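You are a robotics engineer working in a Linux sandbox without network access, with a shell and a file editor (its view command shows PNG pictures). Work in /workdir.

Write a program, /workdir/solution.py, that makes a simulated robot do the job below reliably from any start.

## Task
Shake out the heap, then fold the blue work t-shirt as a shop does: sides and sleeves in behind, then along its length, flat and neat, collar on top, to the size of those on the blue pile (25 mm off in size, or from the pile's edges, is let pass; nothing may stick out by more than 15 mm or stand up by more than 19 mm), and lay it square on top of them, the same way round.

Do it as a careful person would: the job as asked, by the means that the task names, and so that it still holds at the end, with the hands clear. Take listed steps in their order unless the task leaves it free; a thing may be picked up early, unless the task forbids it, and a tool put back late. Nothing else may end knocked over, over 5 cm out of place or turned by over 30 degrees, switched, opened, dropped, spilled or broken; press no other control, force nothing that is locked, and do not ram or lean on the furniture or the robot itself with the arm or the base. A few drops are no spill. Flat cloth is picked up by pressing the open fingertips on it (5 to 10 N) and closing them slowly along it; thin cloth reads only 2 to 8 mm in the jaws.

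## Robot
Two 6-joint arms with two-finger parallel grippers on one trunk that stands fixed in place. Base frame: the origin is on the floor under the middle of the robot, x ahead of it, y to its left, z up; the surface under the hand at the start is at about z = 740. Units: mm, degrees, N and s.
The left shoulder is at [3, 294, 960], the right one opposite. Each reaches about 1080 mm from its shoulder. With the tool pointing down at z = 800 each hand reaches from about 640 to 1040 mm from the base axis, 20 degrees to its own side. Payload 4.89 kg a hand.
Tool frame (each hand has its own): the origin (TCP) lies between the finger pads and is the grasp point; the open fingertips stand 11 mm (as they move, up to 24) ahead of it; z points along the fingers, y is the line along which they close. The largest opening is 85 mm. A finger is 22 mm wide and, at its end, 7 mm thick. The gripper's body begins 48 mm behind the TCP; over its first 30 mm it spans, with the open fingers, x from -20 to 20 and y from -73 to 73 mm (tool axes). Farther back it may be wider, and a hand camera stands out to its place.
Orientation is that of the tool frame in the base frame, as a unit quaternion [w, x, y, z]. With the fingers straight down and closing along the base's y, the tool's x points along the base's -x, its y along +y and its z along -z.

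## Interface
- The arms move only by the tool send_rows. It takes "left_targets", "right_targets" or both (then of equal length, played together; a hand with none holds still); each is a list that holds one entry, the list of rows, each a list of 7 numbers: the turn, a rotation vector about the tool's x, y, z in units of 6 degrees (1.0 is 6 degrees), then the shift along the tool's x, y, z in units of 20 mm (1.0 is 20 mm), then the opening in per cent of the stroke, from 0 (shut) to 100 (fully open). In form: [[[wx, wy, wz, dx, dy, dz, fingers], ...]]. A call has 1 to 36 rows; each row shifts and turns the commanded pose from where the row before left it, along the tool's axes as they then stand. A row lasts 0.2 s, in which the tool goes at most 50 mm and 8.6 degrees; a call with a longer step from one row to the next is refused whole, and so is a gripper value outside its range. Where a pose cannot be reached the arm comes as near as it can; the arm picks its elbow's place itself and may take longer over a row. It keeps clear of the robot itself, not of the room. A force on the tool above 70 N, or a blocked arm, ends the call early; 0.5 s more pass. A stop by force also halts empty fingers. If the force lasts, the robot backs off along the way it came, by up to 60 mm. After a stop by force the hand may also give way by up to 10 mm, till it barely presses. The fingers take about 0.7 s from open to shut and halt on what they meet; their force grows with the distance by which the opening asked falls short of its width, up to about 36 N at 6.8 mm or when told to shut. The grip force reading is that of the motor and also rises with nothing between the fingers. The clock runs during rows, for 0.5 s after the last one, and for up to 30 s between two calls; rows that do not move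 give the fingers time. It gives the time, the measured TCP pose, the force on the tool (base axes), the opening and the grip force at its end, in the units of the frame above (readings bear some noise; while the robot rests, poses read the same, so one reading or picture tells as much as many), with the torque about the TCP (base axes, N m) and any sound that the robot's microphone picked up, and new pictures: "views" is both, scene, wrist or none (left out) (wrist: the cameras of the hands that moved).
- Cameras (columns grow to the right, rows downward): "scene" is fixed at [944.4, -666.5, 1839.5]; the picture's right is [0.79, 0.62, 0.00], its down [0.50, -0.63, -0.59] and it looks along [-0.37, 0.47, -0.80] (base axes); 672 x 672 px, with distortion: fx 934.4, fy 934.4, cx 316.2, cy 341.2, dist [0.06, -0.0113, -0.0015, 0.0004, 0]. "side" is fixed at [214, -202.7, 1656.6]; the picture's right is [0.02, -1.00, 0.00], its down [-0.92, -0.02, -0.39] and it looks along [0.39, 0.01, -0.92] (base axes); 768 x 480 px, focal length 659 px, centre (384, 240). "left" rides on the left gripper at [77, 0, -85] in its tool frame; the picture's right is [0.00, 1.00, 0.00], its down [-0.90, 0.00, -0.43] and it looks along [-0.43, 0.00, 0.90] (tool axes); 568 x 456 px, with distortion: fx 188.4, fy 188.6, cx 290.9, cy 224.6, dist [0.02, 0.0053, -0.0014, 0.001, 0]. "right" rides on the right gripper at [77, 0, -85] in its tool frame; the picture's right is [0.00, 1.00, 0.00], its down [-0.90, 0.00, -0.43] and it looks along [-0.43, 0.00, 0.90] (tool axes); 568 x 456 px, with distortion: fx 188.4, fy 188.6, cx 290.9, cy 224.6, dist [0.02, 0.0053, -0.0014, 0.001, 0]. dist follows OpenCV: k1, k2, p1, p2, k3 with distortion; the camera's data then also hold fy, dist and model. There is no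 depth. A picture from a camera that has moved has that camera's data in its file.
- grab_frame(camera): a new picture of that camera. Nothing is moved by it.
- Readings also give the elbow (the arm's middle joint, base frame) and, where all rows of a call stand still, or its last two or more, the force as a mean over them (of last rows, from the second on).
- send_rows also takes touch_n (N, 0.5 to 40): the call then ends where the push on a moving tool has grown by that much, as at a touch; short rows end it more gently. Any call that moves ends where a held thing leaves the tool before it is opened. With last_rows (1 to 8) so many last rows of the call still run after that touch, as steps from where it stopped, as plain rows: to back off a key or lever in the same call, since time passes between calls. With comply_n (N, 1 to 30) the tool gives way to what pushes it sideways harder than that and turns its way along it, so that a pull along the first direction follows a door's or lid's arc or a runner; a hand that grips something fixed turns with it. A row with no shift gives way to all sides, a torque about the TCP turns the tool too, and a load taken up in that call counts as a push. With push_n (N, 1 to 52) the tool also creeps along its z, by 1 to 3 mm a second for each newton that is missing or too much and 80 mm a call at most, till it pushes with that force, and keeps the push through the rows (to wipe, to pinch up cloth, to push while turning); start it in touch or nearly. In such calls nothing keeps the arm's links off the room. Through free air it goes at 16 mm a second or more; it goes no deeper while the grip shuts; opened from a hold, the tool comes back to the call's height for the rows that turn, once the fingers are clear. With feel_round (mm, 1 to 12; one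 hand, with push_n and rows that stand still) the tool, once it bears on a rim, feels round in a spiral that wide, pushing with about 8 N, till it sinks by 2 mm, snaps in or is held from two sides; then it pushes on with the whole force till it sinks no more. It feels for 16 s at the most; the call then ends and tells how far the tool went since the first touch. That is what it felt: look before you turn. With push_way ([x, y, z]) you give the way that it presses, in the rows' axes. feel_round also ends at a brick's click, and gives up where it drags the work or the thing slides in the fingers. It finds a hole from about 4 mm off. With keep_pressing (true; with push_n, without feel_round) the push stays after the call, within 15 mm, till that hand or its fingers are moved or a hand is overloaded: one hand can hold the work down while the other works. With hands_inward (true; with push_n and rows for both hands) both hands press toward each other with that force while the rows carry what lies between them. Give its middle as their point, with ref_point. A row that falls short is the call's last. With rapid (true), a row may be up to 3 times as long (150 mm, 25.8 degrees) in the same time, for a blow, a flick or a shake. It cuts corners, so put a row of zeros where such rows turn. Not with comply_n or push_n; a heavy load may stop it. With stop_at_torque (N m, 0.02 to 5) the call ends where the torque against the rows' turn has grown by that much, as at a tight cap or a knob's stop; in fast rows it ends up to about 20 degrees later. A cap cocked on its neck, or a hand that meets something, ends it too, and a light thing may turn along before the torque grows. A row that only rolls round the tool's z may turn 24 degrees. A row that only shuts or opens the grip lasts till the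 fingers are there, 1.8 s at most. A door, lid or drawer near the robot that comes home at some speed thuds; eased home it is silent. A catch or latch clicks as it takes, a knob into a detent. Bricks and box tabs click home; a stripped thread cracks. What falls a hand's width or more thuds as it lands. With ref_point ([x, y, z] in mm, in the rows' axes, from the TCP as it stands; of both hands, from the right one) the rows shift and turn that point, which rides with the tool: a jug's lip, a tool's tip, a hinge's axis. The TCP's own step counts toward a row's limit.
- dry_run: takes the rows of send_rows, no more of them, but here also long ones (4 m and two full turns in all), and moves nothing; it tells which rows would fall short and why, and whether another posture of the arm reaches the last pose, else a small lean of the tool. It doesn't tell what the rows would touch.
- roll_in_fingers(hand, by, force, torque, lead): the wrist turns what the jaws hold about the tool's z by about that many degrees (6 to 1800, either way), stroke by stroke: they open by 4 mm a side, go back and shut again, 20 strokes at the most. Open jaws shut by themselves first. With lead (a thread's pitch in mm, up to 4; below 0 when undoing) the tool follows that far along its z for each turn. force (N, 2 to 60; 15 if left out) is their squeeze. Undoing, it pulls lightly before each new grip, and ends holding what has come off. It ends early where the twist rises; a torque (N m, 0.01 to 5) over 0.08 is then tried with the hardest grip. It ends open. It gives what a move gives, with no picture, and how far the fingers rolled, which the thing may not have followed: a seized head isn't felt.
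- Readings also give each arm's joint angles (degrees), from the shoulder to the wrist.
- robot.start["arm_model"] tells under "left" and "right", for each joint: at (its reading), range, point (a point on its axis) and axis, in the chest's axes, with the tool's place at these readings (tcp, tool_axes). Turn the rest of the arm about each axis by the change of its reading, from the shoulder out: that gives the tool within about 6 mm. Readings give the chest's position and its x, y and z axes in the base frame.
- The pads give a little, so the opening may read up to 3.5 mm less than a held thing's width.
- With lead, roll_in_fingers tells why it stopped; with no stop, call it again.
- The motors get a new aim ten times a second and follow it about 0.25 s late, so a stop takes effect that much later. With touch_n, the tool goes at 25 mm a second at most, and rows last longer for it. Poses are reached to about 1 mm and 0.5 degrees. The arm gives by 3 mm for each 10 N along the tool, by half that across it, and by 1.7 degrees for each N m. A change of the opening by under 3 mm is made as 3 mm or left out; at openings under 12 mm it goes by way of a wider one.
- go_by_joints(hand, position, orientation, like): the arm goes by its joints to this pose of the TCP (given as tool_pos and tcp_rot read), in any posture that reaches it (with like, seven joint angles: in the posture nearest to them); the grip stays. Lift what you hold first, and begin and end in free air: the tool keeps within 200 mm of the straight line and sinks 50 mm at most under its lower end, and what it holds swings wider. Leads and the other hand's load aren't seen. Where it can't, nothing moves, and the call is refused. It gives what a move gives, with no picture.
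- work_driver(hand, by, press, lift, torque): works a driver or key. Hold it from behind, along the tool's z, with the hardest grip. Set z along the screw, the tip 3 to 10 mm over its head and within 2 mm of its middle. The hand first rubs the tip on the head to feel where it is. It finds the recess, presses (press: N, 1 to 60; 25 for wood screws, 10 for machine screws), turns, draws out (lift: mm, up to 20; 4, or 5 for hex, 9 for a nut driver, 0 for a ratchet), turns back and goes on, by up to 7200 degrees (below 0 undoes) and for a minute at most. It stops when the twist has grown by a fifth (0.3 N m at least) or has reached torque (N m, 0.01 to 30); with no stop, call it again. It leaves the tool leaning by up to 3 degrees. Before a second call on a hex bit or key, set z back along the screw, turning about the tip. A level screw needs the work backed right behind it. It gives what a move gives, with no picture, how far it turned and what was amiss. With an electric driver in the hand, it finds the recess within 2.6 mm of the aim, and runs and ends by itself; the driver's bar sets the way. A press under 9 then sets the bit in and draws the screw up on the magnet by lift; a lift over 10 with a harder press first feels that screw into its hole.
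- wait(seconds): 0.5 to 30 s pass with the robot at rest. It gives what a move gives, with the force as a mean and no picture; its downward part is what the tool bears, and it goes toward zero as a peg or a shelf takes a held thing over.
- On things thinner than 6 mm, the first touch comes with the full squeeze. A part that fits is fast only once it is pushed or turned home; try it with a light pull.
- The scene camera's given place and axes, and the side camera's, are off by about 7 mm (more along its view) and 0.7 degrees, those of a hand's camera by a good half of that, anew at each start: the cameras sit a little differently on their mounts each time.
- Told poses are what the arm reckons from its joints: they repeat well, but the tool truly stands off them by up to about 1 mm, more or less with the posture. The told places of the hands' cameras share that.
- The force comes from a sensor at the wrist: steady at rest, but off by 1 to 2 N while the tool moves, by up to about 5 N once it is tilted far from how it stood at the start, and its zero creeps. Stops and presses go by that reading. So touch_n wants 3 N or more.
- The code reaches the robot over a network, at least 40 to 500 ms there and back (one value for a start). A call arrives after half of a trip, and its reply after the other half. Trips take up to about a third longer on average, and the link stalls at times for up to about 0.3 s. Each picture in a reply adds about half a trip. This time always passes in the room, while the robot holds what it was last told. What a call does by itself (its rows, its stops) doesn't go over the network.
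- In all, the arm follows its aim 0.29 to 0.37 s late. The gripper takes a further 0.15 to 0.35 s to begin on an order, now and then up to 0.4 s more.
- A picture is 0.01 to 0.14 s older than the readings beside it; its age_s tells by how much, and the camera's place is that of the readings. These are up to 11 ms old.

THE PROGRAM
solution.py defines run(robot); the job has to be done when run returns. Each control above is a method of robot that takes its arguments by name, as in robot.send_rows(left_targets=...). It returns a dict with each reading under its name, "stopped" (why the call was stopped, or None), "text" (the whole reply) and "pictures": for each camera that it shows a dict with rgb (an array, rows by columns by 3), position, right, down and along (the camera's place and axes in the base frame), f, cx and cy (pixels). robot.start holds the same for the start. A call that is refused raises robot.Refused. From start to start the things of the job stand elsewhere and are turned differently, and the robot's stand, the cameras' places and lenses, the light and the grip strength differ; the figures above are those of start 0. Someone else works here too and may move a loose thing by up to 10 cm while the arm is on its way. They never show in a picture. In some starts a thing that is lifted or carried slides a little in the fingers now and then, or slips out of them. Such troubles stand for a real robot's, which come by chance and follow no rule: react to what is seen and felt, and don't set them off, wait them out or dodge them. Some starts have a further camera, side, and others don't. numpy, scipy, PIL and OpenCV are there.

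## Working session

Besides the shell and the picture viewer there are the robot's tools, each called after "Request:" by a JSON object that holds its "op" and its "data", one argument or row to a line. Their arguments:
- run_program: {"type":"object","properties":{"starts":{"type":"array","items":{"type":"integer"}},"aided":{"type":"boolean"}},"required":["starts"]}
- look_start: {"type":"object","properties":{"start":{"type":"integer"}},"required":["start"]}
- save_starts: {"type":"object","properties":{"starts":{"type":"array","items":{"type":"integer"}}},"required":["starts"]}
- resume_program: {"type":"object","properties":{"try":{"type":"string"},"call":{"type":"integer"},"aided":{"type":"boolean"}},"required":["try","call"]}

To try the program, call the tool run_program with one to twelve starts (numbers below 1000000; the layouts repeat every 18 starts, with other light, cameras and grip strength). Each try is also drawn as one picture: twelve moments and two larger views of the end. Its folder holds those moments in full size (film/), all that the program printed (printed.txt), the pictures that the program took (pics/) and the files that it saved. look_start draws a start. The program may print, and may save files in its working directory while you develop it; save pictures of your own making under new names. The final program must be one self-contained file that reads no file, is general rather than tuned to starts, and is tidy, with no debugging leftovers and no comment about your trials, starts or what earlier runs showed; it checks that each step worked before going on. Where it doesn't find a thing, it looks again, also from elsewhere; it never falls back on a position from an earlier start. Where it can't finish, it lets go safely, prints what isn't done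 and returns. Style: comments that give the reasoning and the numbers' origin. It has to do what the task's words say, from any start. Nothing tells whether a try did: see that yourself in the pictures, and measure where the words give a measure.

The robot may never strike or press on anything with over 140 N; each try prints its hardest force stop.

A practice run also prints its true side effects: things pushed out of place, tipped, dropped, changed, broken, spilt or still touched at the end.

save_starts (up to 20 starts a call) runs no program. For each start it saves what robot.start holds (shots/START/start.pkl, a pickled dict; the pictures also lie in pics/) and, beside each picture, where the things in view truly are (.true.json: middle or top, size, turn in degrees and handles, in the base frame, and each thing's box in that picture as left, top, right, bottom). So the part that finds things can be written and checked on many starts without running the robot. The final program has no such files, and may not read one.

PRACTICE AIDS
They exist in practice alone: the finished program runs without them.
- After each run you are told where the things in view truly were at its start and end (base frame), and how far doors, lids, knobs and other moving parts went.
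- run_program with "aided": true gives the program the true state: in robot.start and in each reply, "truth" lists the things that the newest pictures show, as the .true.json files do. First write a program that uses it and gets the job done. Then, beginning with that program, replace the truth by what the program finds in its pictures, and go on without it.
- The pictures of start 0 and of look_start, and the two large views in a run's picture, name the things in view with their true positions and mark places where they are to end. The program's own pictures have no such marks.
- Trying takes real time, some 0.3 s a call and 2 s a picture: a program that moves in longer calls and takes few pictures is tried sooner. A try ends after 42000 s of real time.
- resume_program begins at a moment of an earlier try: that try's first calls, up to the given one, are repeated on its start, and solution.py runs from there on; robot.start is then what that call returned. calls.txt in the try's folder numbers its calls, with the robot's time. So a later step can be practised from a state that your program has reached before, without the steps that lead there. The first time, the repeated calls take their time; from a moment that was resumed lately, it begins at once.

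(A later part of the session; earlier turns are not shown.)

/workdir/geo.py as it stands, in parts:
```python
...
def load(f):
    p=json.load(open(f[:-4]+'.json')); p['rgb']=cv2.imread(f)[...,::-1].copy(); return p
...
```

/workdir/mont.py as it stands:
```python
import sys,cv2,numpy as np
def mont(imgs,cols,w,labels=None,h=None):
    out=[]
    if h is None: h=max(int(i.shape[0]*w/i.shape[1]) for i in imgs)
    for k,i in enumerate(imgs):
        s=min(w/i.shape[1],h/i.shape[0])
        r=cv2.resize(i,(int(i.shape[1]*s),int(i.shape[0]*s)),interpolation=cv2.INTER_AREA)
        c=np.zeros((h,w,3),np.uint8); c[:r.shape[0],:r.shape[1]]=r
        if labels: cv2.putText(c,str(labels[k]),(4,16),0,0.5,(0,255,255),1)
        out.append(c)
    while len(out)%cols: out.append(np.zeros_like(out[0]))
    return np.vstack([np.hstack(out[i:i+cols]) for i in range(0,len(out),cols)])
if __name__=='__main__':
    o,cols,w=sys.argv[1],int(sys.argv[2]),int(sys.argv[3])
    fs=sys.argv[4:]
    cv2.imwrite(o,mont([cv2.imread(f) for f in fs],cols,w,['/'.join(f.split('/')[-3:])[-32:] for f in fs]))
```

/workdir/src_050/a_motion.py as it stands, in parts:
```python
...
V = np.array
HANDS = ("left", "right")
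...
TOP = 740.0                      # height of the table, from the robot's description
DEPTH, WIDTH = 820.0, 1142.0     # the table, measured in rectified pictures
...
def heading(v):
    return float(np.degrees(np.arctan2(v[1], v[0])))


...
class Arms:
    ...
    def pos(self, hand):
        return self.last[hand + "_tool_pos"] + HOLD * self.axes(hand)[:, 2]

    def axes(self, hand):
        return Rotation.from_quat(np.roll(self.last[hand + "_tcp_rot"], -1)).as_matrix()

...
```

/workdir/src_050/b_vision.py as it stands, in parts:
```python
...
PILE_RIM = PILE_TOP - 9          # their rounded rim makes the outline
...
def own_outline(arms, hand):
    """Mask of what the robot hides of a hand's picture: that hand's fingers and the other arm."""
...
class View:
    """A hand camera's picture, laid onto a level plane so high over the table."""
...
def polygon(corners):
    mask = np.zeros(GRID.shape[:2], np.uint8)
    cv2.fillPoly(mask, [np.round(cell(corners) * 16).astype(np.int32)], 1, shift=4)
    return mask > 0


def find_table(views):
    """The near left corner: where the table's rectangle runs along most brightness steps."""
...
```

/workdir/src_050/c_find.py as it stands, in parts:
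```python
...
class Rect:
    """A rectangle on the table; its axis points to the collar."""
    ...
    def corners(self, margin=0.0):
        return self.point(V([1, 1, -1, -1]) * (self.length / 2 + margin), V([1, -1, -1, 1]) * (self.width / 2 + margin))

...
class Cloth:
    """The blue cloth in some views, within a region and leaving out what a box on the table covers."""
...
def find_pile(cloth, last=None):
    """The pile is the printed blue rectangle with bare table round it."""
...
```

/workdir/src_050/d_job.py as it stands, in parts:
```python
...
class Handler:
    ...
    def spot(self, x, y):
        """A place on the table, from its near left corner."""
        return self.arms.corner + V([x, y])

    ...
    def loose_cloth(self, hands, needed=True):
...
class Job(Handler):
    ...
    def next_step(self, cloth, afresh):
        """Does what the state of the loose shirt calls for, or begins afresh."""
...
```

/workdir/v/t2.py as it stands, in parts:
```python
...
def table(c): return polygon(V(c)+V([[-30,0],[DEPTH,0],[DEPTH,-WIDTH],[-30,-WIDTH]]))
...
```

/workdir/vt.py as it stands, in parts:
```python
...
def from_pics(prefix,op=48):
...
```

```bash
cd /workdir && ls runs | grep 050; d=$(ls -d runs/*050*197*); ls $d $d/pics $d/film; cat $d/printed.txt; cut -c1-160 $d/calls.txt | sed -n 40,64p; cat fake.py; cat v/t2.py | head -30
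```

```text
050_start100002
050_start1063
050_start184
050_start190
050_start191
050_start193
050_start196
050_start197
050_start205
050_start424244
050_start654323
050_start777776
runs/050_start197:
calls.txt
film
film.png
pics
printed.txt
solution.py

runs/050_start197/film:
00_0s.png
01_27s.png
02_73s.png
03_106s.png
04_144s.png
05_186s.png
06_265s.png
07_333s.png
08_422s.png
09_522s.png
10_720s.png
11_844s.png

runs/050_start197/pics:
000_left.json
000_left.png
000_right.json
000_right.png
000_scene.json
000_scene.png
000_side.json
000_side.png
001_left.json
001_left.png
001_right.json
001_right.png
002_left.json
002_left.png
002_right.json
002_right.png
004_right.json
004_right.png
005_right.json
005_right.png
007_left.json
007_left.png
007_right.json
007_right.png
008_left.json
008_left.png
016_left.json
016_left.png
016_right.json
016_right.png
017_right.json
017_right.png
029_right.json
029_right.png
032_left.json
032_left.png
032_right.json
032_right.png
034_left.json
034_left.png
034_right.json
034_right.png
045_left.json
045_left.png
045_right.json
045_right.png
047_left.json
047_left.png
047_right.json
047_right.png
058_left.json
058_left.png
058_right.json
058_right.png
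059_right.json
059_right.png
061_right.json
061_right.png
062_left.json
062_left.png
062_right.json
062_right.png
064_left.json
064_left.png
064_right.json
064_right.png
074_left.json
074_left.png
074_right.json
074_right.png
075_right.json
075_right.png
076_right.json
076_right.png
087_left.json
087_left.png
087_right.json
087_right.png
088_left.json
088_left.png
094_left.json
094_left.png
094_right.json
094_right.png
095_right.json
095_right.png
105_right.json
105_right.png
108_left.json
108_left.png
108_right.json
108_right.png
109_left.json
109_left.png
109_right.json
109_right.png
119_left.json
119_left.png
119_right.json
119_right.png
120_right.json
120_right.png
121_right.json
121_right.png
122_left.json
122_left.png
122_right.json
122_right.png
124_left.json
124_left.png
124_right.json
124_right.png
133_left.json
133_left.png
133_right.json
133_right.png
134_left.json
134_left.png
134_right.json
134_right.png
143_left.json
143_left.png
143_right.json
143_right.png
144_right.json
144_right.png
145_right.json
145_right.png
154_left.json
154_left.png
154_right.json
154_right.png
155_left.json
155_left.png
161_left.json
161_left.png
161_right.json
161_right.png
162_right.json
162_right.png
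171_right.json
171_right.png
174_left.json
174_left.png
174_right.json
174_right.png
175_left.json
175_left.png
180_left.json
180_left.png
180_right.json
180_right.png
182_right.json
182_right.png
191_right.json
191_right.png
193_left.json
193_left.png
193_right.json
193_right.png
194_left.json
194_left.png
200_left.json
200_left.png
200_right.json
200_right.png
201_right.json
201_right.png
210_right.json
210_right.png
212_left.json
212_left.png
212_right.json
212_right.png
213_left.json
213_left.png
218_left.json
218_left.png
218_right.json
218_right.png
219_right.json
219_right.png
228_right.json
228_right.png
231_left.json
231_left.png
231_right.json
231_right.png
232_left.json
232_left.png
232_right.json
232_right.png
240_left.json
240_left.png
240_right.json
240_right.png
242_left.json
242_left.png
242_right.json
242_right.png
250_left.json
250_left.png
250_right.json
250_right.png
251_left.json
251_left.png
251_right.json
251_right.png
259_left.json
259_left.png
259_right.json
259_right.png
260_right.json
260_right.png
261_right.json
261_right.png
Folding it anew: it is not of the pile's size.
Folding it anew: it hangs over the pile's edge.
Not done: it hangs over the pile's edge.
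40 151.2 s send_rows
41 154.4 s send_rows
42 160.2 s send_rows
43 164.2 s send_rows
44 169.6 s send_rows
45 172.7 s send_rows
46 175.9 s send_rows
47 177.5 s send_rows
48 186.4 s send_rows
49 187.9 s send_rows
50 197.4 s send_rows
51 201.7 s send_rows
52 205.0 s send_rows
53 210.9 s send_rows
54 214.7 s send_rows
55 218.0 s send_rows
56 219.4 s send_rows
57 223.3 s send_rows
58 226.4 s send_rows
59 231.5 s send_rows
60 235.2 s send_rows
61 239.5 s send_rows
62 244.6 s send_rows
63 246.5 s send_rows
64 249.2 s send_rows
import sys,pickle,os,copy
os.makedirs('/tmp/fk_start0',exist_ok=True); os.chdir('/tmp/fk_start0')
exec(open('/workdir/solution.py').read())
from v.t2 import TAB,PIL
LINES=[]
exec(os.environ.get('VAR',''))
def log(*a): LINES.append(' '.join(map(str,a)))
def snap(*a,**k): pass
DevJob.keep=lambda *a: None
class F:
    Refused=KeyError
    def __init__(s,i):
        s.start=pickle.load(open(f'/workdir/shots/{i}/start.pkl','rb')); s.st=dict(s.start); s.st.update(stopped=None,text='',clock=0.)
    def send_rows(s,**k):
        st=dict(s.st)
        for h in HANDS:
            if h+'_targets' not in k: continue
            rows=k[h+'_targets'][0]; assert len(rows)<=36
            if 'touch_n' in k: rows=rows[:max(1,len(rows)//2)]
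            p=V(st[h+'_tool_pos'],float); R=Rotation.from_quat(np.roll(st[h+'_tcp_rot'],-1))
            m=3 if k.get('rapid') else 1
            for r in rows:
                assert np.linalg.norm(r[3:6])*20<=50*m and np.linalg.norm(r[:3])*6<=8.6*m and 0<=r[6]<=100,r
                p=p+R.apply(V(r[3:6])*20); R=R*Rotation.from_rotvec(V(r[:3])*6,degrees=True)
            st[h+'_tool_pos']=p; st[h+'_tcp_rot']=np.roll(R.as_quat(),1); st[h+'_gripper_width']=max(rows[-1][6]*.85,4)
        st['clock']=round(st['clock']+.5+.2*len(rows),1); s.st=st; return st
class FV:
    def __init__(s,mask,ink): s.seen=np.ones_like(mask); s.blue=(mask&~ink)*1.; s.rgb=None
    def behind(s,p): return polygon(p.corners(14))
def inkof(r): return polygon(Rect(r.point(LENGTH/2-PRINT),r.axis,100,110).corners())
class FJ(DevJob):
    ink=np.zeros(GRID.shape[:2],bool)
    def views(s,hands=HANDS,height=3): return [FV(s.mask,s.ink)]
    def loose_cloth(s,hands=HANDS,needed=True):
        if len(hands)==2: return super().loose_cloth(hands,needed)
        s.n+=1; S=lambda *p: polygon(V([s.spot(*q) for q in p]))
        s.mask=[S((150,-60),(495,-440),(380,-480),(200,-200)),S((110,-30),(500,-300),(520,-480),(110,-730)),S((110,-140),(580,-140),(580,-615),(110,-615))][min(s.n-1,2)]
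        return super().loose_cloth(hands)
for i in map(int,sys.argv[2:] or range(18)):
    LINES.clear(); j=FJ(F(i)); j.arms.corner=V(TAB[i],float); j.n=0
    j.table=polygon(j.spot(0, 0) + V([[-30, 0], [DEPTH, 0], [DEPTH, -WIDTH], [-30, -WIDTH]]))
    N=float(os.environ.get('NOISE',0)); rg=np.random.default_rng(int(N*100)+i); U=lambda *a: (N>0)*rg.uniform(-1,1,len(a))*V(a)
    j.pile=Rect(V(PIL[i][:2])+V([-9,0])+U(8,8),towards(PIL[i][2]+90+U(1.5)[0]),345,276)
    tip=V(pickle.load(open(__import__('glob').glob(f'/workdir/runs/01[78]_start{i}/b.pkl')[0],'rb'))['truth'][0]['own_corners'][2][:2])+V([-10,15])
    def over(): j.go(dict(left=j.lookout("left", 219,-250),right=j.lookout("right", 219,-830))); return j.loose_cloth()
    def over0(): j.go(dict(left=j.lookout('left', 219,-250),right=j.lookout('right', 219,-830)))
    try:
        j.mask=polygon(V([tip,tip+(250,-60),tip+(250,150)])); j.best_end=180; j.spread(over())
        j.next_step(over(),False)
        neck,way=j.flat_place(); b=Rect(neck+330*towards(way)+U(25,20),-towards(way+U(3)[0]),660,475); j.mask=polygon(Rect(b.point(-10),b.axis,640,475).corners()); j.ink=inkof(b)
        j.next_step(over(),False)
        m=j.grip_line()[0]; yl=max(min(j.pile.corners()[:,1].max()+632,j.spot(0,-20)[1]),j.spot(0,-80)[1])
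        b=Rect(V((j.spot(60+STRIP/2,0)[0],yl+36-330))+U(15,15),towards(90+U(3)[0]),660,STRIP); j.mask=polygon(b.corners()); j.ink=inkof(b)
        if j.reach_lacking()>0: j.pile=Rect((495,-556),towards(5.5),345,276); print('nudged',j.reach_lacking())
        j.next_step(over(),False)
        over(); j.mask=polygon(j.pile.corners()); j.flaws(); j.take_off(0); j.holding=set(HANDS); j.put_down(HANDS); j.put_down(['left'])
    except Trouble as e: LINES.append('TROUBLE '+str(e)); print('TROUBLE',e)
    print(i,'clock',j.arms.last['clock'],'flat',j.flat_place()[0]-j.arms.corner,j.flat_place()[1])
    for l in LINES:
        if l.startswith('====='): stage=l.split()[1]
        m=re.search(r"'room': (-?\d+), 'limits': (-?\d+), 'arms': (-?\d+)",l)
        if sys.argv[1]=='v' or 'NEAR' in l or (m and min(map(int,m.groups()))<int(sys.argv[1])): print('   ',stage if 'stage' in dir() else '',l)
from vt import *
import time
TAB={0:(274,338),1:(372,543),2:(188,550),3:(324,496),4:(268,443),5:(274,345),6:(373,540),7:(276,347),8:(320,545),9:(274,442),10:(326,493),11:(222,391),12:(228,295),13:(322,502),14:(222,491),15:(274,436),16:(230,390),17:(373,545)}
PIL={0:(537,-450,-95),1:(619,-309,-92),2:(409,-303,-94),3:(555,-354,-89),4:(496,-375,-90),5:(530,-496,-88),6:(629,-303,-95),7:(541,-549,-102),8:(590,-349,-77),9:(523,-349,-87),10:(578,-330,-80),11:(439,-493,-89),12:(446,-572,-87),13:(577,-324,-83),14:(468,-309,-96),15:(516,-371,-98),16:(465,-510,-86),17:(627,-258,-99)}
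def table(c): return polygon(V(c)+V([[-30,0],[DEPTH,0],[DEPTH,-WIDTH],[-30,-WIDTH]]))
def margin(c,tip):
    depth = ndimage.distance_transform_edt(c.any & morph(c.mask, cv2.MORPH_DILATE, 50)); b=(ndimage.distance_transform_edt(depth < 0.6 * depth.max()) * CELL)[c.mask]
    return round(b.max()),round(b[np.linalg.norm(c.points-tip,axis=1)>70].max())
if __name__=='__main__':
  ims=[]
  for i in range(18):
    A=survey(i,'b'); t=time.time()
    hid={h:own_outline(A,h) for h in HANDS}
    reg=table(TAB[i])
    top=Cloth([View(A.last['pictures']['right'],hid['right'],30)],reg)
    p=find_pile(top)
    vs=[View(A.last['pictures'][h],hid[h],3) for h in HANDS]
    c=Cloth(vs,reg,p); tip,out=find_lobe(c); t=time.time()-t
    tr=A.last['truth'][0]
    print(i,'pile err',p.centre-PIL[i][:2],round(heading(p.axis)-PIL[i][2]-90,1),round(p.length),round(p.width),'ink',(top.ink&polygon(p.corners())).sum()*4,p.local(top.print_centre(polygon(p.corners()))),'lobe err',tip-tr['own_corners'][2][:2],'margin',margin(c,tip),'hem',find_hem(c),'strip',find_strip(c),round(t,2))
    im=np.ascontiguousarray(vs[0].rgb*0.5+vs[1].rgb*.5)*1.3
    im[c.mask^morph(c.mask,cv2.MORPH_ERODE,2)]=(255,0,0); line(im,p.corners()); dot(im,tip,(0,255,0),2); line(im,[tip,tip+out*40],(0,255,0)); dot(im,tr['own_corners'][2][:2],(255,0,255),2)
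    X0,YL=TAB[i]; ims.append(show(crop(im,(X0-20,YL-1100),(X0+600,YL-250))))
  cv2.imwrite('v/a.png',mont(ims,4,425,list(range(18))))
```

```bash
cd /workdir && python - <<'E'
import cv2,numpy as np
d='runs/050_start197/'
fs=['pics/045_right.png','pics/047_right.png','pics/058_right.png','film/04_144s.png','film/05_186s.png','film/06_265s.png']
ims=[cv2.resize(cv2.imread(d+f),(600,520)) for f in fs]
cv2.imwrite('v/a.png',np.vstack([np.hstack(ims[:3]),np.hstack(ims[3:])]))
E
cat src/z_dev.py; cat src/c_find.py | sed -n 1,211p
```

```text
# ======== development hooks
import os, time, traceback, pickle, re
np.set_printoptions(precision=1, suppress=True, linewidth=200)
def log(*a):
    with open('log.txt', 'a') as f: print(*a, file=f)
class DevArms(Arms):
    def plan(s, legs, turn):
        t0 = time.process_time(); tr, g = super().plan(legs, turn); s.tr = tr; cpu = round(time.process_time() - t0, 1)
        log('  -- rows', len(next(iter(tr.values()))), {k: round(float(v)) for k, v in g.items()}, 'lean', {h: round(float(np.degrees(np.arccos(min(1, min(-x[1][2, 2] for x in v)))))) for h, v in tr.items()}, 'cpu', cpu)
        if g['room'] < 25:
            for h, v in tr.items():
                b, r, _ = arm_shape(h, V([x[0] for x in v]), V([x[1] for x in v])); q = b - V([*s.corner, 0.])
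                d = V([np.linalg.norm(np.maximum(np.maximum(lo - q, q - hi), 0), axis=2) - r for lo, hi in ROOM]); k, i, j = np.unravel_index(d.argmin(), d.shape)
                if d.min() < 25: log('     NEAR', h, 'back right rack shelf brL brR bike'.split()[k], 'row', i, 'ball', j, round(d.min()), q[i, j])
        if os.environ.get('TRACE'):
            for h, v in tr.items(): log('     ', h, ' '.join(f'{np.degrees(np.arccos(min(1,-x[1][2, 2]))):.0f}@{heading(x[1][:, 2]):.0f}' for x in v[::3] + v[-1:]))
        return tr, g
    def note(s, t):
        r = s.last; s.calls = getattr(s, 'calls', 0) + 1
        log('     real', round(time.time() - t), 'clock', r['clock'], r['stopped'] or '', [l for l in r['text'].split('\n') if re.search('reach|leant|sound|left the', l)] or '')
        for h in HANDS: log('     ', h, s.pos(h) - V([*s.corner, TOP]), 'err', s.pos(h) - s.tr[h][-1][0] if h in s.tr else '', 'F', r[h + '_force'], 'w', r[h + '_gripper_width'], r[h + '_grasp_force'])
        for o in r.get('truth') or []:
            if o['name'] == 'blue work t-shirt': log('      truth', (V(o['own_corners']) - V([*s.corner, TOP])).astype(int).tolist(), 'neck', V(o['neck']) - V([*s.corner, TOP]), 'open', o['lies_open'], 'top', o['top_z'] - TOP)
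    def move(s, *legs, **kw):
        t = time.time(); r = super().move(*legs, **kw); s.note(t); return r
    def send(s, *a, **kw):
        t = time.time(); super().send(*a, **kw); log('  -- send', kw); s.note(t)
COUNT, PEAK, _peak = [0], [0], peak_height
def peak_height(*a): PEAK[0] = _peak(*a); return PEAK[0]
def snap(job, cloth, name, marks=(), rects=(), views=None):
    COUNT[0] += 1
    vs = views or cloth.dev_views
    w = V([v.seen + 0.02 for v in vs])[..., None]
    im = np.ascontiguousarray((V([v.rgb for v in vs]) * w).sum(0) / w.sum(0) * (0.6 + 0.6 * cloth.seen[..., None]))
    im[cloth.mask ^ morph(cloth.mask, cv2.MORPH_ERODE, 2)] = (255, 0, 0)
    for r in [job.pile, *rects]:
        if r: cv2.polylines(im, [np.round(cell(r.corners())).astype(np.int32)], True, (255, 255, 0), 1)
    for m in marks: cv2.circle(im, tuple(int(round(v)) for v in cell(m)), 3, (0, 255, 0), -1)
    (c0, r0), (c1, r1) = cell(job.spot(-60, -1120)).astype(int), cell(job.spot(820, 50)).astype(int)
    cv2.imwrite(f'look{COUNT[0]:02d}_{name}.png', np.clip(im[max(r0, 0):r1, max(c0, 0):c1], 0, 255).astype(np.uint8)[::-1, ::-1, ::-1])
_init = Cloth.__init__
def _keep(s, views, *a, **k): _init(s, views, *a, **k); s.dev_views = views
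Cloth.__init__ = _keep
class DevJob(Job):
    def __init__(s, robot):
        super().__init__(robot); s.arms = DevArms(robot)
    def keep(s, name): pickle.dump((s.arms.last, s.arms.corner, s.pile and vars(s.pile)), open(f'state{COUNT[0]:02d}_{name}.pkl', 'wb'))
    def overview(s, *a):
        c = super().overview(*a)
        if c is None: log('OVERVIEW nothing loose', s.cloth.area); return c
        hem = find_hem(c) if c.area else None
        strip = c.area and find_strip(c); body = c.area > 266000 and find_flat(c)
        snap(s, c, 'over', hem or (), [r for r in (strip, body) if r]); s.keep('over')
        log('OVERVIEW', COUNT[0], 'corner', s.arms.corner, 'pile', s.pile.centre, round(heading(s.pile.axis), 1), round(s.pile.length), round(s.pile.width), 'area', c.area, 'hem', hem, *[(n, r.centre - s.arms.corner, round(heading(r.axis), 1), round(r.width)) for n, r in (('strip', strip), ('body', body)) if r])
        return c
    def flaws(s):
        log('===== flaws'); COUNT[0] += 1; go = s.go; names = ['end', 'end2', 'side']
        def spy(*a, **k):
            go(*a, **k)
            if k.get('look'): s.arms.last['hand'] = min(HANDS, key=lambda h: s.arms.pos(h)[2]); s.keep(names.pop(0))
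        s.go = spy
        try: r = super().flaws()
        finally: del s.go
        log('FLAWS', r, PEAK[0]); STEPS.append(f'peak {PEAK[0]:.0f} {r}'); return r if globals().get('REDO', 1) else []
    def loose_cloth(s, hands=HANDS, needed=True):
        c = super().loose_cloth(hands, needed)
        if len(hands) == 2: return c
        snap(s, c, 'loose', find_hem(c) or ()); s.keep('loose'); log('LOOSE', COUNT[0], c.area, find_hem(c)); return c
    def pinch(s, points, axes, *a, **k):
        log('PINCH', {h: (p - s.arms.corner, round(axes[h])) for h, p in points.items()}); super().pinch(points, axes, *a, **k)
    def hover(s, grips, *a, **k):
        log('HOVER', {h: (g[0] - s.arms.corner, round(g[1])) for h, g in grips.items()}); r = super().hover(grips, *a, **k); s.keep('hover'); return r
for _n in ('spread', 'shake_and_lay', 'lay_flat', 'fold_sides', 'fold_length', 'put_down', 'nudge_pile', 'take_off'):
    def _wrap(n):
        def f(s, *a):
            log('=====', n, time.strftime('%T')); STEPS.append(n[:1] + n.partition('_')[2][:1]); return getattr(Job, n)(s, *a)
        return f
    setattr(DevJob, _n, _wrap(_n))
STEPS = []
def peek(job, name):
    pics = {c: job.robot.grab_frame(camera=c)['pictures'][c] for c in ('scene', 'left', 'right')}
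    COUNT[0] += 1; pickle.dump((job.arms.last, pics), open(f'peek{COUNT[0]:02d}_{name}.pkl', 'wb'))
    o = [o for o in job.arms.last.get('truth') or [] if o['name'] == 'blue work t-shirt']
    m, a, sp = job.grip_line(); G = Rect(m, towards(a - 90), 0, 0)
    if o: print(name, 'span', round(sp), 'F', job.arms.force('right')[:2], 'neck', G.local(V(o[0]['neck'][:2])).round(), round(o[0]['neck'][2] - job.arms.pos('left')[2]))
_run, _Job = run, Job
def run(robot):
    G = globals(); G['start'] = start = int(re.search(r'start(\d+)', os.getcwd()).group(1))
    exec(VARIANTS, G)
    job = G.get('JOB', DevJob)(robot)
    try:
        if robot.start['clock'] > 0:
            import glob
            _, job.arms.corner, pile = pickle.load(open(sorted(glob.glob(f"/workdir/runs/{G['SRC']}_start{start}/state*_over.pkl"))[-1], 'rb'))
            job.pile = Rect(**pile); job.table = polygon(job.spot(0, 0) + V([[-30, 0], [DEPTH, 0], [DEPTH, -WIDTH], [-30, -WIDTH]]))
        if 'experiment' in G: G['experiment'](job)
        else:
            r = job.work(); job.let_go()
            if r: print(r)
    except Exception:
        log(traceback.format_exc()); print(traceback.format_exc()[-300:])
    print(*STEPS)


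# ---------------------------------------------------------------- finding the pile and the shirt

# Sizes of the work shirt, measured on it lying flat and on the pile. Places along it count from the back of the neck.
LENGTH, HEM, PRINT = 660.0, 475.0, 258.0     # length, width and the middle of the chest print
FOLDED = (340.0, 272.0)          # a shirt on the pile, from its fold to its shoulders
OUTLINE = V([364.0, 280.0])      # the same over all, with its collar and at its widest
STRIP = 246.0                    # width after the side folds; hanging for the last fold widens the chest by 35


class Rect:
    """A rectangle on the table; its axis points to the collar."""

    def __init__(self, centre, axis, length, width):
        self.centre, self.axis, self.length, self.width = V(centre, float), unit(axis), length, width

    def point(self, along, aside=0.0):
        return self.centre + np.multiply.outer(along, self.axis) + np.multiply.outer(aside, across(self.axis))

    def corners(self, margin=0.0):
        return self.point(V([1, 1, -1, -1]) * (self.length / 2 + margin), V([1, -1, -1, 1]) * (self.width / 2 + margin))

    def local(self, points):
        return (points - self.centre) @ V([self.axis, across(self.axis)]).T

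    def beyond(self, points):
        """How far points lie outside; negative inside."""
        return (abs(self.local(points)) - V([self.length, self.width]) / 2).max(-1)


def disc(radius):
    return cv2.getStructuringElement(cv2.MORPH_ELLIPSE, (2 * int(radius / CELL) + 1,) * 2)


def morph(mask, operation, radius):
    return cv2.morphologyEx(mask.astype(np.uint8), operation, disc(radius)) > 0


def largest(mask):
    labels = ndimage.label(mask)[0]
    return labels == 1 + np.bincount(labels.ravel(), minlength=2)[1:].argmax()


class Cloth:
    """The blue cloth in some views, within a region and leaving out what a box on the table covers."""

    def __init__(self, views, region, box=None, earlier=None):
        seen = V([view.seen & region & (box is None or ~view.behind(box)) for view in views])
        blue = V([view.blue for view in views])
        if earlier:
            # An earlier look stands in for what is hidden now.
            blue, seen = np.where(seen, blue, earlier.all), seen | earlier.seen
        self.seen = seen.any(0)
        mean = (blue * seen).sum(0) / np.maximum(seen.sum(0), 1)
        # What stands up hides table behind it, elsewhere for each camera: cloth is only where all agree.
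        filled = V([ndimage.binary_fill_holes(morph(layer > 0.5, cv2.MORPH_CLOSE, 10)) for layer in blue * seen])
        self.all = morph(self.seen & (filled | ~seen).all(0), cv2.MORPH_OPEN, 6)
        self.any = filled.any(0)
        self.mask = largest(self.all)
        self.points = GRID[self.mask]
        self.area = len(self.points) * CELL ** 2
        inner = morph(self.all, cv2.MORPH_ERODE, 12)
        self.ink = inner & self.seen & (mean < 0.5)
        # For edges the cameras are averaged, which halves their errors.
        self.cover = np.where(self.seen, np.maximum(mean, inner), np.nan)

    def edge(self, starts, direction, reach):
        """How far from each start the cloth ends, along a direction; NaN where no end is seen."""
        values = sample(self.cover, np.atleast_2d(starts)[:, None] + np.arange(reach)[:, None] * direction)
        first = (values > 0.5).argmin(1)
        return np.where((first > 0) & (values[np.arange(len(first)), first] <= 0.5), first - 0.5, np.nan)

    def print_centre(self, region):
        """The middle of the chest print, or None if under half of its 12000 square mm show."""
        ink = GRID[self.ink & region]
        return ink.mean(0) if len(ink) * CELL ** 2 > 6000 else None

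    def fit(self, rect):
        """Moves a rectangle's four sides onto the cloth's edges; stray points, where other cloth touches, count little."""
        for _ in range(2):
            found = []
            for side, out in enumerate((rect.axis, across(rect.axis), -rect.axis, -across(rect.axis))):
                half, span = (rect.width / 2, rect.length) if side % 2 else (rect.length / 2, rect.width)
                places = np.linspace(-0.4, 0.4, 17) * span
                gaps = self.edge(rect.centre + (half - 35) * out + places[:, None] * across(out), out, 75) - 35
                found += [(side, place, gap) for place, gap in zip(places, gaps) if np.isfinite(gap)]
            if len(found) < 20:
                return None
            side, place, gap = V(found).T
            x = optimize.least_squares(lambda x: np.append(x[side.astype(int)] - x[4] * place - gap, x[:4] / 10),
                                       np.zeros(5), loss="cauchy", f_scale=3).x
            rect = Rect(rect.point((x[0] - x[2]) / 2, (x[1] - x[3]) / 2), rect.axis + x[4] * across(rect.axis),
                        rect.length + x[0] + x[2], rect.width + x[1] + x[3])
        return rect

    def facing(self, rect, sign):
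        """The rectangle turned so that the print lies on the given side of its middle; None without a print."""
        centre = self.print_centre(polygon(rect.corners()))
        if centre is None:
            return None
        return Rect(rect.centre, rect.axis * sign * np.sign(rect.local(centre)[0]), rect.length, rect.width)

    def tip(self, score):
        """The end of the cloth where a score of its points is highest, and the way out of the cloth there."""
        if not self.area:
            raise Trouble("the shirt is not to be seen")
        end = self.points[score > score.max() - 3].mean(0)
        end = self.points[np.linalg.norm(self.points - end, axis=1).argmin()]
        return end, unit(end - self.points[np.linalg.norm(self.points - end, axis=1) < 55].mean(0))

    def tip_near(self, place, out):
        """The end that sticks out farthest along a direction, within 60 mm of a place."""
        return self.tip(self.points @ out - 1000 * (np.linalg.norm(self.points - place, axis=1) > 60))


def find_pile(cloth, last=None):
    """The pile is the printed blue rectangle with bare table round it."""
    coarse = 4
    layer = cv2.resize(cloth.all.astype(np.float32), None, fx=1 / coarse, fy=1 / coarse, interpolation=cv2.INTER_AREA)
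    places = GRID[coarse // 2::coarse, coarse // 2::coarse]
    offsets = CELL * coarse * np.stack(np.mgrid[-36:37, -36:37], -1)
    # Somebody may shift it by 100 mm, but it is not turned round.
    far = 0 if last is None else np.linalg.norm(places - last.centre, axis=2) > 130
    best = (0.6, None)
    for angle in np.arange(-30, 31, 5) + heading(last.axis) if last else range(0, 180, 5):
        beyond = Rect((0, 0), towards(angle), *FOLDED).beyond(offsets)
        inside, ring = beyond < -5, (beyond > 12) & (beyond < 40)
        score = cv2.filter2D(layer, -1, inside / inside.sum() - ring / ring.sum(), borderType=cv2.BORDER_CONSTANT) - far
        if score.max() > best[0]:
            best = score.max(), Rect(places.reshape(-1, 2)[score.argmax()], towards(angle), *FOLDED)
    rect = best[1] and cloth.fit(best[1])
    rect = rect and cloth.facing(rect, -1)
    # The outline is that of both shirts, and the lower one shows by a few mm on the right.
    return rect and Rect(rect.point(0, 2), towards(heading(rect.axis) + 0.7), rect.length, rect.width)


def lobe_score(cloth):
    """How far each point sticks out from the cloth's bulk: most at the end of a sleeve or at a corner."""
    # The bulk stands high, so it is taken with all that it hides from either camera.
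    depth = ndimage.distance_transform_edt(cloth.any & morph(cloth.mask, cv2.MORPH_DILATE, 50))
    return (ndimage.distance_transform_edt(depth < 0.6 * depth.max()) * CELL)[cloth.mask]


def far_corners(cloth, angle):
    """The left and the right corner of the cloth's end at a heading."""
    return [cloth.tip(cloth.points @ towards(angle + turn))[0] for turn in (40, -40)]


def find_hem(cloth):
    """The hem's left and right corner, if it lies open and away from the robot: a square end of the shirt's width."""
    ends = far_corners(cloth, 0)
    hem = Rect(np.mean(ends, 0), -across(ends[0] - ends[1]), 0, np.linalg.norm(ends[0] - ends[1]))
    along = hem.local(cloth.points)[:, 0]
    straight = abs(hem.width - HEM + 20) < 55 and abs(heading(hem.axis)) < 20 and along.max() < 40
    # The body is as wide as its hem up to the sleeves; the pile may hide 125 mm of that.
    widths = V([(abs(along + depth) < 10).sum() * CELL ** 2 / 20 for depth in (30, 130, 200, 260)])
    return ends if straight and HEM - 125 < widths.min() and widths.max() < HEM + 28 else None


def find_flat(cloth):
    """The body's rectangle, if the shirt lies flat and on its back, with the hem away from the robot."""
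    hem, centre = far_corners(cloth, -10), cloth.print_centre(cloth.mask)
    axis = across(unit(hem[0] - hem[1]))
    # Only the half below the sleeves has straight sides.
    lower = cloth.fit(Rect(np.mean(hem, 0) + 160 * axis, axis, 320, HEM))
    if lower is None or centre is None or abs(lower.width - HEM) > 25:
        return None
    along, aside = lower.local(centre)
    if abs(along + lower.length / 2 + PRINT - LENGTH) > 45 or abs(aside) > 35:
        return None
    body = Rect(lower.point(along + PRINT - LENGTH / 2), lower.axis, LENGTH, lower.width)
    # 130 mm from the middle, the shoulders' edge is 20 mm short of the neck.
    return body if sample(cloth.mask | ~cloth.seen, body.point(LENGTH / 2 - 55, V([-130, 130]))).min() > 0.5 else None


def find_strip(cloth):
    """The shirt with its sides folded in: a full rectangle of its whole length, print up."""
    centre, size, angle = cv2.minAreaRect(cloth.points.astype(np.float32))
    rect = Rect(centre, towards(angle + 90 * (size[1] > size[0])), max(size), min(size))
    # This first outline takes in the collar's points and every bulge, so it is the fitted one that has to be right.
    if not -130 < rect.length - LENGTH < 80 or rect.width > FOLDED[1] + 55 or cloth.area < 0.77 * rect.length * rect.width:
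        return None
    rect = cloth.fit(rect)
    rect = rect and cloth.facing(rect, 1)
    if rect is None or abs(rect.width - STRIP) > 28 or abs(wrap(heading(rect.axis) - 90)) > 40:
        return None
    # The collar may hang over the table's edge and the hem may touch the pile, so the print gives the place.
    along = rect.local(cloth.print_centre(cloth.mask))[0]
    return Rect(rect.point(along + PRINT - LENGTH / 2), rect.axis, LENGTH, rect.width)


def side_bulge(cloth, pile):
    """How far any of the cloth on the pile sticks out of the straight line of either side."""
    along = np.arange(-150, 151, 10.0)
    edges = V([cloth.edge(pile.point(along), side * across(pile.axis), 260) for side in (1, -1)])
    seen = np.isfinite(edges).all(0)
    if seen.sum() < 10:
        raise Trouble("the sides of the pile are not to be seen")
    along, edges = along[seen], edges[:, seen]
    return max((edge - np.polyval(np.polyfit(along, edge, 1), along)).max() for edge in edges)


def peak_height(camera, pile):
    """How high the blue cloth stands over the pile's top, from a camera that looks level across it."""
    height, aside = np.mgrid[120:-10:-1.0, -300:300:2.0]
    plane = pile.centre + aside[..., None] * across(unit(pile.centre - camera["position"][:2]))
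    pixels = project(camera, np.dstack([plane, TOP + PILE_TOP + height]))[0].astype(np.float32)
    tint = tint_of(cv2.remap(camera["rgb"].astype(np.float32), pixels, None, cv2.INTER_LINEAR))
    # The top rows show the grey wall. The cloth's rim shines, which costs the outline 3 mm.
    return 3 + height[largest(morph(tint - np.median(tint[:25]) > 0.18, cv2.MORPH_OPEN, 2))].max(initial=0)
```

View /workdir/v/a.png

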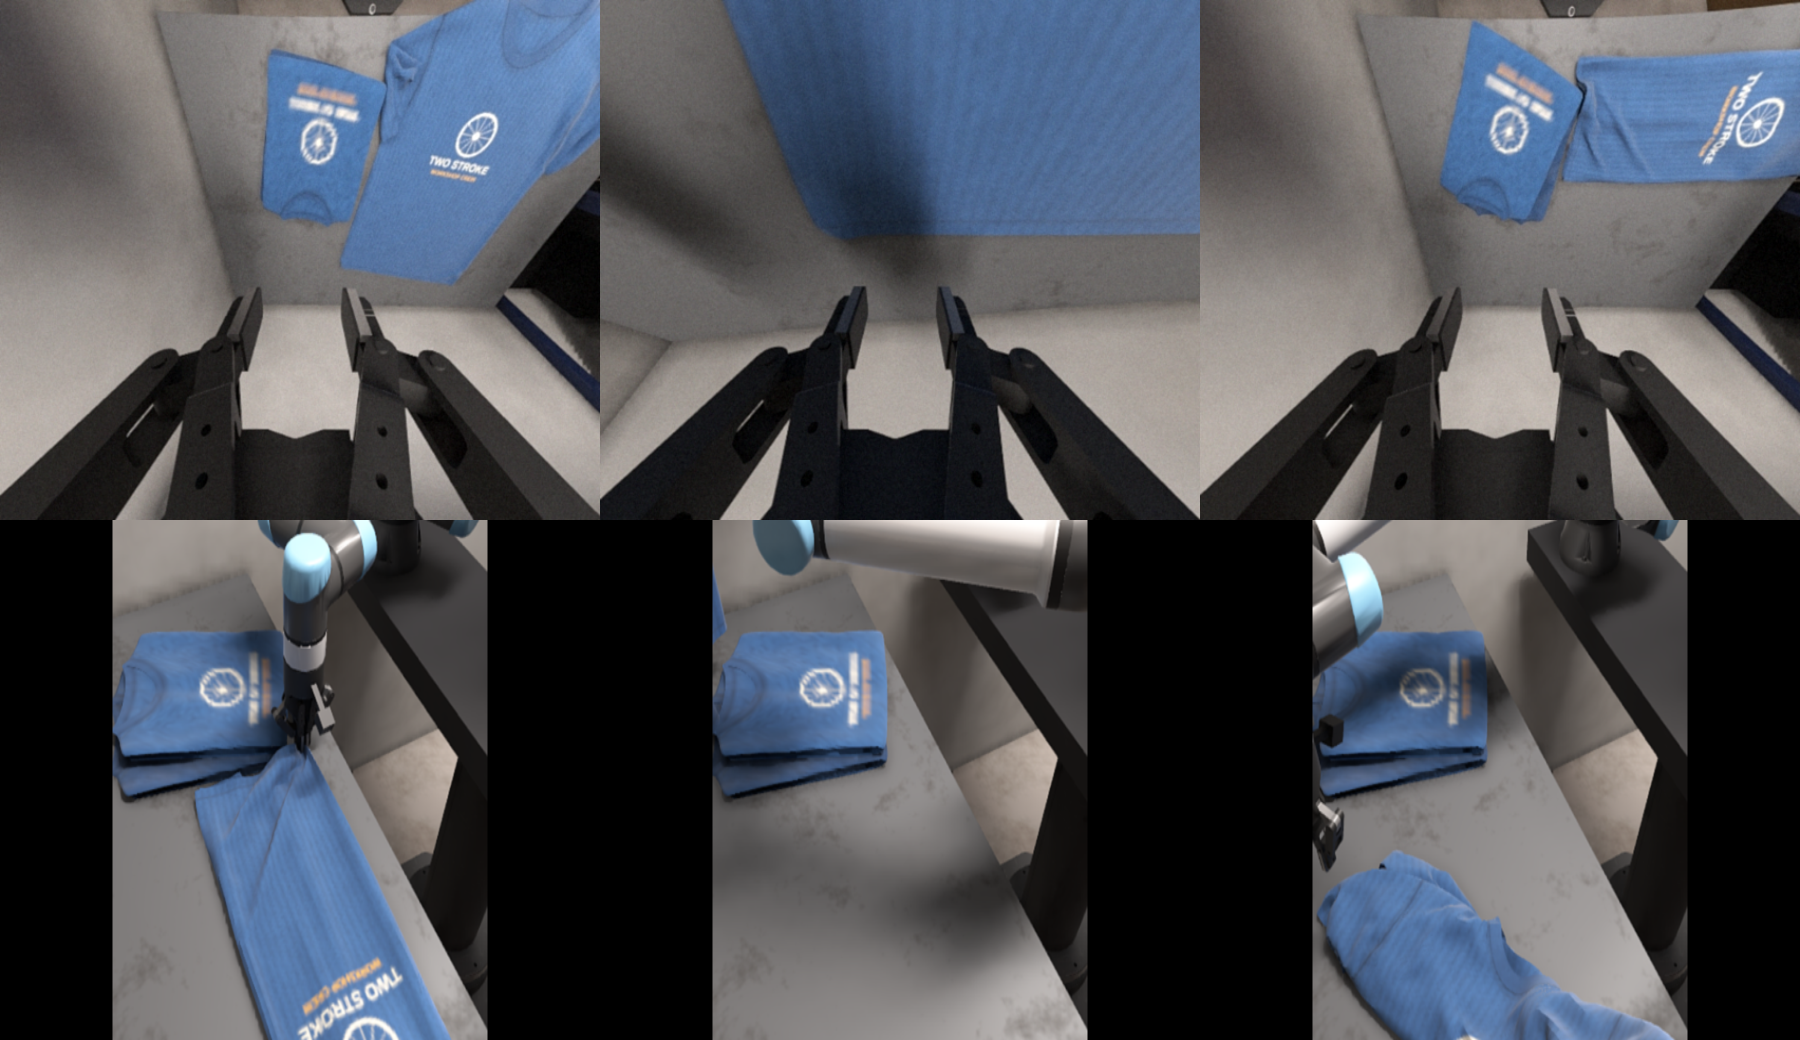

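```bash
cd /workdir && cp solution.py final_050.py && cat vt.py && cat build.py && cat src/b_vision.py
```

```text
import sys,pickle,json,glob
sys.path.insert(0,'/workdir')
for f in ('a_motion','b_vision','c_find'): exec(open(f'/workdir/src/{f}.py').read())
from mont import mont
import geo
np.set_printoptions(precision=1,suppress=True,linewidth=170)
class R: pass
def arms_of(state):
    r=R(); r.start=state; return Arms(r)
def show(im):
    im=np.asarray(im)
    if im.ndim==2: im=np.dstack([im*255.]*3)
    return np.ascontiguousarray(np.clip(im,0,255).astype(np.uint8)[::-1,::-1,::-1])
def dot(im,xy,c=(255,255,0),r=3): cv2.circle(im,tuple(int(round(v)) for v in cell(xy)),r,c,-1)
def line(im,pts,c=(255,255,0),closed=True): cv2.polylines(im,[np.round(cell(V(pts))).astype(np.int32)],closed,c,1)
def survey(i,n): return arms_of(pickle.load(open(glob.glob(f'/workdir/runs/01[78]_start{i}/{n}.pkl')[0],'rb')))
def crop(im,lo,hi):
    (c0,r0),(c1,r1)=cell(lo).astype(int),cell(hi).astype(int); return im[max(r0,0):r1,max(c0,0):c1]
def from_pics(prefix,op=48):
    import os
    st={'pictures':{}}
    M=V([[0,1,0],[-.9,0,-.43],[-.43,0,.9]])
    for h in HANDS:
        f=f'/workdir/runs/{prefix}_{h}.png'
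        if os.path.exists(f):
            c=geo.load(f); st['pictures'][h]=c
            ax=Rotation.from_matrix(V([c['right'],c['down'],c['along']]).T@M)
            st[h+'_tool_pos']=V(c['position'])-ax.as_matrix()@V([77,0,-85]); st[h+'_tcp_rot']=np.roll(ax.as_quat(),1)
        else: st[h+'_tool_pos']=V([380,500,810.]); st[h+'_tcp_rot']=[0,0,1,0]
        st[h+'_gripper_width']=op
    return arms_of(st)
def bulge(c,P):
    try: return side_bulge(c,P)
    except Trouble: return -1
import sys
parts=[open(f'/workdir/src/{f}.py').read() for f in ('a_motion','b_vision','c_find','d_job')]
s=''.join(parts)
if 'final' not in sys.argv: s+=open('/workdir/src/z_dev.py').read()+'VARIANTS = '+repr(open('/workdir/src/variants.py').read())+'\n'
open('/workdir/solution.py','w').write(s)


# ---------------------------------------------------------------- seeing the table from above

CELL = 2.0                       # mm a cell of the map; a hand camera resolves about 4 mm from its lookout
ORIGIN = V([80.0, -920.0])
GRID = ORIGIN + CELL * np.stack(np.mgrid[:620, :800], -1)
PILE_TOP = 39.0                  # two folded shirts, by triangulation
PILE_RIM = PILE_TOP - 9          # their rounded rim makes the outline


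def cell(xy):
    """Column and row of a place, as OpenCV counts them."""
    return (V(xy, float) - ORIGIN)[..., ::-1] / CELL


def sample(layer, xy):
    col, row = np.moveaxis(cell(xy), -1, 0)
    return ndimage.map_coordinates(layer, [row, col], order=1, output=float)


def across(direction):
    """The direction a quarter turn to the left."""
    return V([-direction[1], direction[0]])


def project(camera, points):
    """Pixels and depths of points; those behind the lens or beyond its model land far outside."""
    q = (points - V(camera["position"])) @ V([camera["right"], camera["down"], camera["along"]]).T
    depth = np.maximum(q[..., 2], 1.0)
    x, y = q[..., 0] / depth, q[..., 1] / depth
    r2 = x * x + y * y
    k1, k2, p1, p2, k3 = camera.get("dist", [0.0] * 5)
    gain = 1 + r2 * (k1 + r2 * (k2 + r2 * k3))
    u = camera["cx"] + camera["f"] * (x * gain + 2 * p1 * x * y + p2 * (r2 + 2 * x * x))
    v = camera["cy"] + camera.get("fy", camera["f"]) * (y * gain + 2 * p2 * x * y + p1 * (r2 + 2 * y * y))
    return np.where((r2 > 7)[..., None], -1e4, np.stack([u, v], -1)), depth


def own_outline(arms, hand):
    """Mask of what the robot hides of a hand's picture: that hand's fingers and the other arm."""
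    camera = arms.last["pictures"][hand]
    hidden = np.zeros(camera["rgb"].shape[:2], np.uint8)
    half = arms.width(hand) / 2
    tip = finger_reach(2 * half) + 3
    for s in (-1, 1):
        pad = [(x, s * y, z) for x in (-13, 13) for y in (half - 4, half + 14) for z in (tip, tip - 45)]
        link = [(x, s * y, z) for x in (-18, 18) for y, z in ((half - 3, tip - 38), (half + 22, tip - 38), (8, -55), (75, -55))]
        for part in (pad, link):
            pixels = project(camera, arms.last[hand + "_tool_pos"] + V(part) @ arms.axes(hand).T)[0]
            cv2.fillConvexPoly(hidden, cv2.convexHull(pixels[pixels[:, 0] > -1e3].astype(np.int32)), 1)
    hidden[int(0.7 * len(hidden)):] = 1
    other = OTHER[hand]
    balls, radii, _ = arm_shape(other, arms.pos(other), arms.axes(other)[None])
    eye = V(camera["position"])
    for ball, radius in zip(balls[0], radii + 22):
        side = unit(np.cross(ball - eye, UP))
        rim = towards(np.arange(0, 360, 30)).T @ V([side, unit(np.cross(ball - eye, side))])
        pixels = project(camera, ball + radius * rim)[0]
        if (pixels[:, 0] > -1e3).any():
            cv2.fillConvexPoly(hidden, cv2.convexHull(pixels[pixels[:, 0] > -1e3].astype(np.int32)), 1)
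    return hidden


def tint_of(rgb):
    """How blue each pixel is, whatever the brightness."""
    red, _, blue = np.moveaxis(cv2.GaussianBlur(rgb, (0, 0), 0.8) + 3, -1, 0)
    return (blue - red) / (blue + red)


class View:
    """A hand camera's picture, laid onto a level plane so high over the table."""

    def __init__(self, camera, hidden, height):
        self.camera, self.height = camera, height
        pixels = project(camera, np.dstack([GRID, np.full(GRID.shape[:2], TOP + height)]))[0].astype(np.float32)
        picture = camera["rgb"].astype(np.float32)
        self.rgb = cv2.remap(picture, pixels, None, cv2.INTER_LINEAR)
        self.seen = cv2.erode(cv2.remap(1 - hidden, pixels, None, cv2.INTER_NEAREST), np.ones((5, 5))) > 0
        # Gripper, walls and table are grey and fill most of any picture, which gives the camera's colour cast
        # roughly; what is about as grey on the map then gives the table's own tint.
        tint, cast = tint_of(self.rgb), np.median(tint_of(picture))
        self.tint = tint - np.median(tint[self.seen & (abs(tint - cast) < 0.15)])
        # Tint is about 0.4 on the shirts, 0 on the table and the white print, and -0.3 on the orange print.
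        self.blue = np.clip(self.tint / 0.2 - 0.5, 0, 1) * self.seen

    def behind(self, pile):
        """The cells that the pile covers from this camera, whose error grows with the distance."""
        eye = V(self.camera["position"])
        corners = pile.corners(12 + np.linalg.norm(pile.centre - eye[:2]) / 35)
        corners = np.vstack([corners, pile.point(pile.length / 2 + 32, V([-95, 95]))])
        shadow = [eye[:2] + (corners - eye[:2]) * (eye[2] - TOP - self.height) / (eye[2] - TOP - z) for z in (0, PILE_TOP)]
        return polygon(cv2.convexHull(np.vstack(shadow).astype(np.float32))[:, 0])


def polygon(corners):
    mask = np.zeros(GRID.shape[:2], np.uint8)
    cv2.fillPoly(mask, [np.round(cell(corners) * 16).astype(np.int32)], 1, shift=4)
    return mask > 0


def find_table(views):
    """The near left corner: where the table's rectangle runs along most brightness steps."""
    rows, cols = int(DEPTH / CELL), int(WIDTH / CELL)
    score = 0
    for view in views:
        grey = np.log(view.rgb.mean(2) + 12)
        plain = ndimage.binary_erosion(view.seen & (view.tint < 0.2), iterations=6)
        # Steps are averaged over 80 mm along an edge, which cancels the stains, and capped, so that length counts.
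        ahead, aside = [np.minimum(abs(ndimage.uniform_filter1d(
            plain * ndimage.gaussian_filter(grey, 2.5, order=order), 40, axis)), 0.025)
            for order, axis in (((1, 0), 1), ((0, 1), 0))]
        ahead, aside = np.cumsum(ahead, 1), np.cumsum(aside, 0)
        ahead, aside = ahead[:, cols:] - ahead[:, :-cols], aside[rows:] - aside[:-rows]
        score = score + ahead[rows:] + ahead[:-rows] + aside[:, cols:] + aside[:, :-cols]
    row, col = np.unravel_index(ndimage.gaussian_filter(score, 2).argmax(), score.shape)
    return GRID[row, col + cols]
```

```bash
cd /workdir && python - <<'E'
from vt import *
from v.t2 import table
A=from_pics('050_start197/001')
vs=[View(A.last['pictures'][h],own_outline(A,h),0) for h in HANDS]
c=find_table(vs); print(c)
ps=[]
for n in ('004','005'):
    A=from_pics('050_start197/'+n,85)
    ps.append(find_pile(Cloth([View(A.last['pictures']['right'],own_outline(A,'right'),PILE_RIM)],table(c))))
a,b=ps; P=Rect((a.centre + b.centre) / 2, a.axis + b.axis, (a.length + b.length) / 2, (a.width + b.width) / 2)
print(P.centre,heading(P.axis),P.length,P.width,P.corners()-c)
open('exp_tail.py','w').write(f'''
np.set_printoptions(precision=0, suppress=True, linewidth=200)
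class Spy(Arms):
    def _call(s, call):
        super()._call(call)
        s.n = getattr(s, 'n', 0) + 1
        r = s.robot.grab_frame(camera='scene') if s.n in WATCH else {{}}
        print(s.n, *[s.pos(h) - V([*s.corner, TOP]) for h in HANDS], 'z', 100 * s.axes('right')[:, 2], 'x', 100 * s.axes('right')[:, 0],
              [(o['name'][-12:], o.get('middle') or o.get('top'), o.get('turn')) for o in r.get('truth') or [] if 'shirt' in o['name'] and o['name'] != 'blue work t-shirt'])
WATCH = range(1, 20)
def run(robot):
    job = Job(robot); job.arms = Spy(robot)
    job.arms.corner = V({c.tolist()}); job.pile = Rect({P.centre.tolist()}, {P.axis.tolist()}, {P.length}, {P.width})
    job.table = polygon(job.spot(0, 0) + V([[-30, 0], [DEPTH, 0], [DEPTH, -WIDTH], [-30, -WIDTH]]))
    job.next_step(job.loose_cloth(HANDS), False)
''')
import json
for o in json.load(open('shots/17/pics/000_scene.true.json')) if 1 else []: print(str(o)[:260])
E
```

```text
Traceback (most recent call last):
  File "<stdin>", line 4, in <module>
KeyError: 'left'
```

```bash
cd /workdir && python - <<'E'
from vt import *
from v.t2 import table
A=from_pics('050_start197/pics/001')
vs=[View(A.last['pictures'][h],own_outline(A,h),0) for h in HANDS]
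c=find_table(vs); print(c)
ps=[]
for n in ('004','005'):
    A=from_pics('050_start197/pics/'+n,85)
    ps.append(find_pile(Cloth([View(A.last['pictures']['right'],own_outline(A,'right'),PILE_RIM)],table(c))))
a,b=ps; P=Rect((a.centre + b.centre) / 2, a.axis + b.axis, (a.length + b.length) / 2, (a.width + b.width) / 2)
print(P.centre,heading(P.axis),P.length,P.width,P.corners()-c)
open('exp_tail.py','w').write(f'''
np.set_printoptions(precision=0, suppress=True, linewidth=200)
class Spy(Arms):
    def _call(s, call):
        super()._call(call)
        s.n = getattr(s, 'n', 0) + 1
        r = s.robot.grab_frame(camera='scene') if s.n in WATCH else {{}}
        print(s.n, *[s.pos(h) - V([*s.corner, TOP]) for h in HANDS], 'z', 100 * s.axes('right')[:, 2], 'x', 100 * s.axes('right')[:, 0],
              [[v for k, v in o.items() if k in ('middle', 'top', 'turn', 'turn_deg', 'yaw')] for o in r.get('truth') or [] if 'shirt' in o['name'] and o['name'] != 'blue work t-shirt'])
WATCH = range(1, 20)
def run(robot):
    job = Job(robot); job.arms = Spy(robot)
    job.arms.corner = V({c.tolist()}); job.pile = Rect({P.centre.tolist()}, {P.axis.tolist()}, {P.length}, {P.width})
    job.table = polygon(job.spot(0, 0) + V([[-30, 0], [DEPTH, 0], [DEPTH, -WIDTH], [-30, -WIDTH]]))
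    job.next_step(job.loose_cloth(HANDS), False)
''')
import json
t=json.load(open(glob.glob('shots/17/**/*scene*.true.json',recursive=True)[0]))
for o in (t if isinstance(t,list) else list(t.values())[0]): print(str(o)[:260])
E
```

```text
[378. 548.]
[ 619.5 -255.3] -9.73046372739157 345.34893794457884 278.8436114061353 [[ 435.3 -695. ]
 [ 388.2 -969.9]
 [  47.8 -911.5]
 [  94.9 -636.7]]Traceback (most recent call last):
  File "<stdin>", line 30, in <module>
TypeError: 'float' object is not iterable
```

```bash
cd /workdir && f=$(find shots/17 -name '*scene*.true.json' | head -1); python -c "
import json,sys
t=json.load(open('$f'))
for k,v in t.items():
    if isinstance(v,list):
        for o in v: print(str(o)[:230])
"
```

```text
{'name': 'blue work t-shirt', 'centre': [664.0, 1.0, 780.0], 'corners': [[747.0, 71.0, 741.0], [591.0, 116.0, 754.0], [528.0, -59.0, 750.0], [772.0, -80.0, 742.0]], 'top_z': 877.0, 'own_corners': [[557.0, 53.0, 742.0], [681.0, 14.
{'name': 'folded blue work t-shirt', 'centre': [627.0, -258.0, 769.0], 'size': [286.0, 372.0, 20.0], 'yaw': -99.0, 'tilt': 0, 'foot_top_z': [760.0, 779.0], 'box': [-22, 124, 315, 345]}
{'name': 'folded blue work t-shirt', 'centre': [630.0, -268.0, 749.0], 'size': [286.0, 372.0, 20.0], 'yaw': -102.0, 'tilt': 0, 'foot_top_z': [736.0, 762.0], 'box': [25, 136, 315, 348]}
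```

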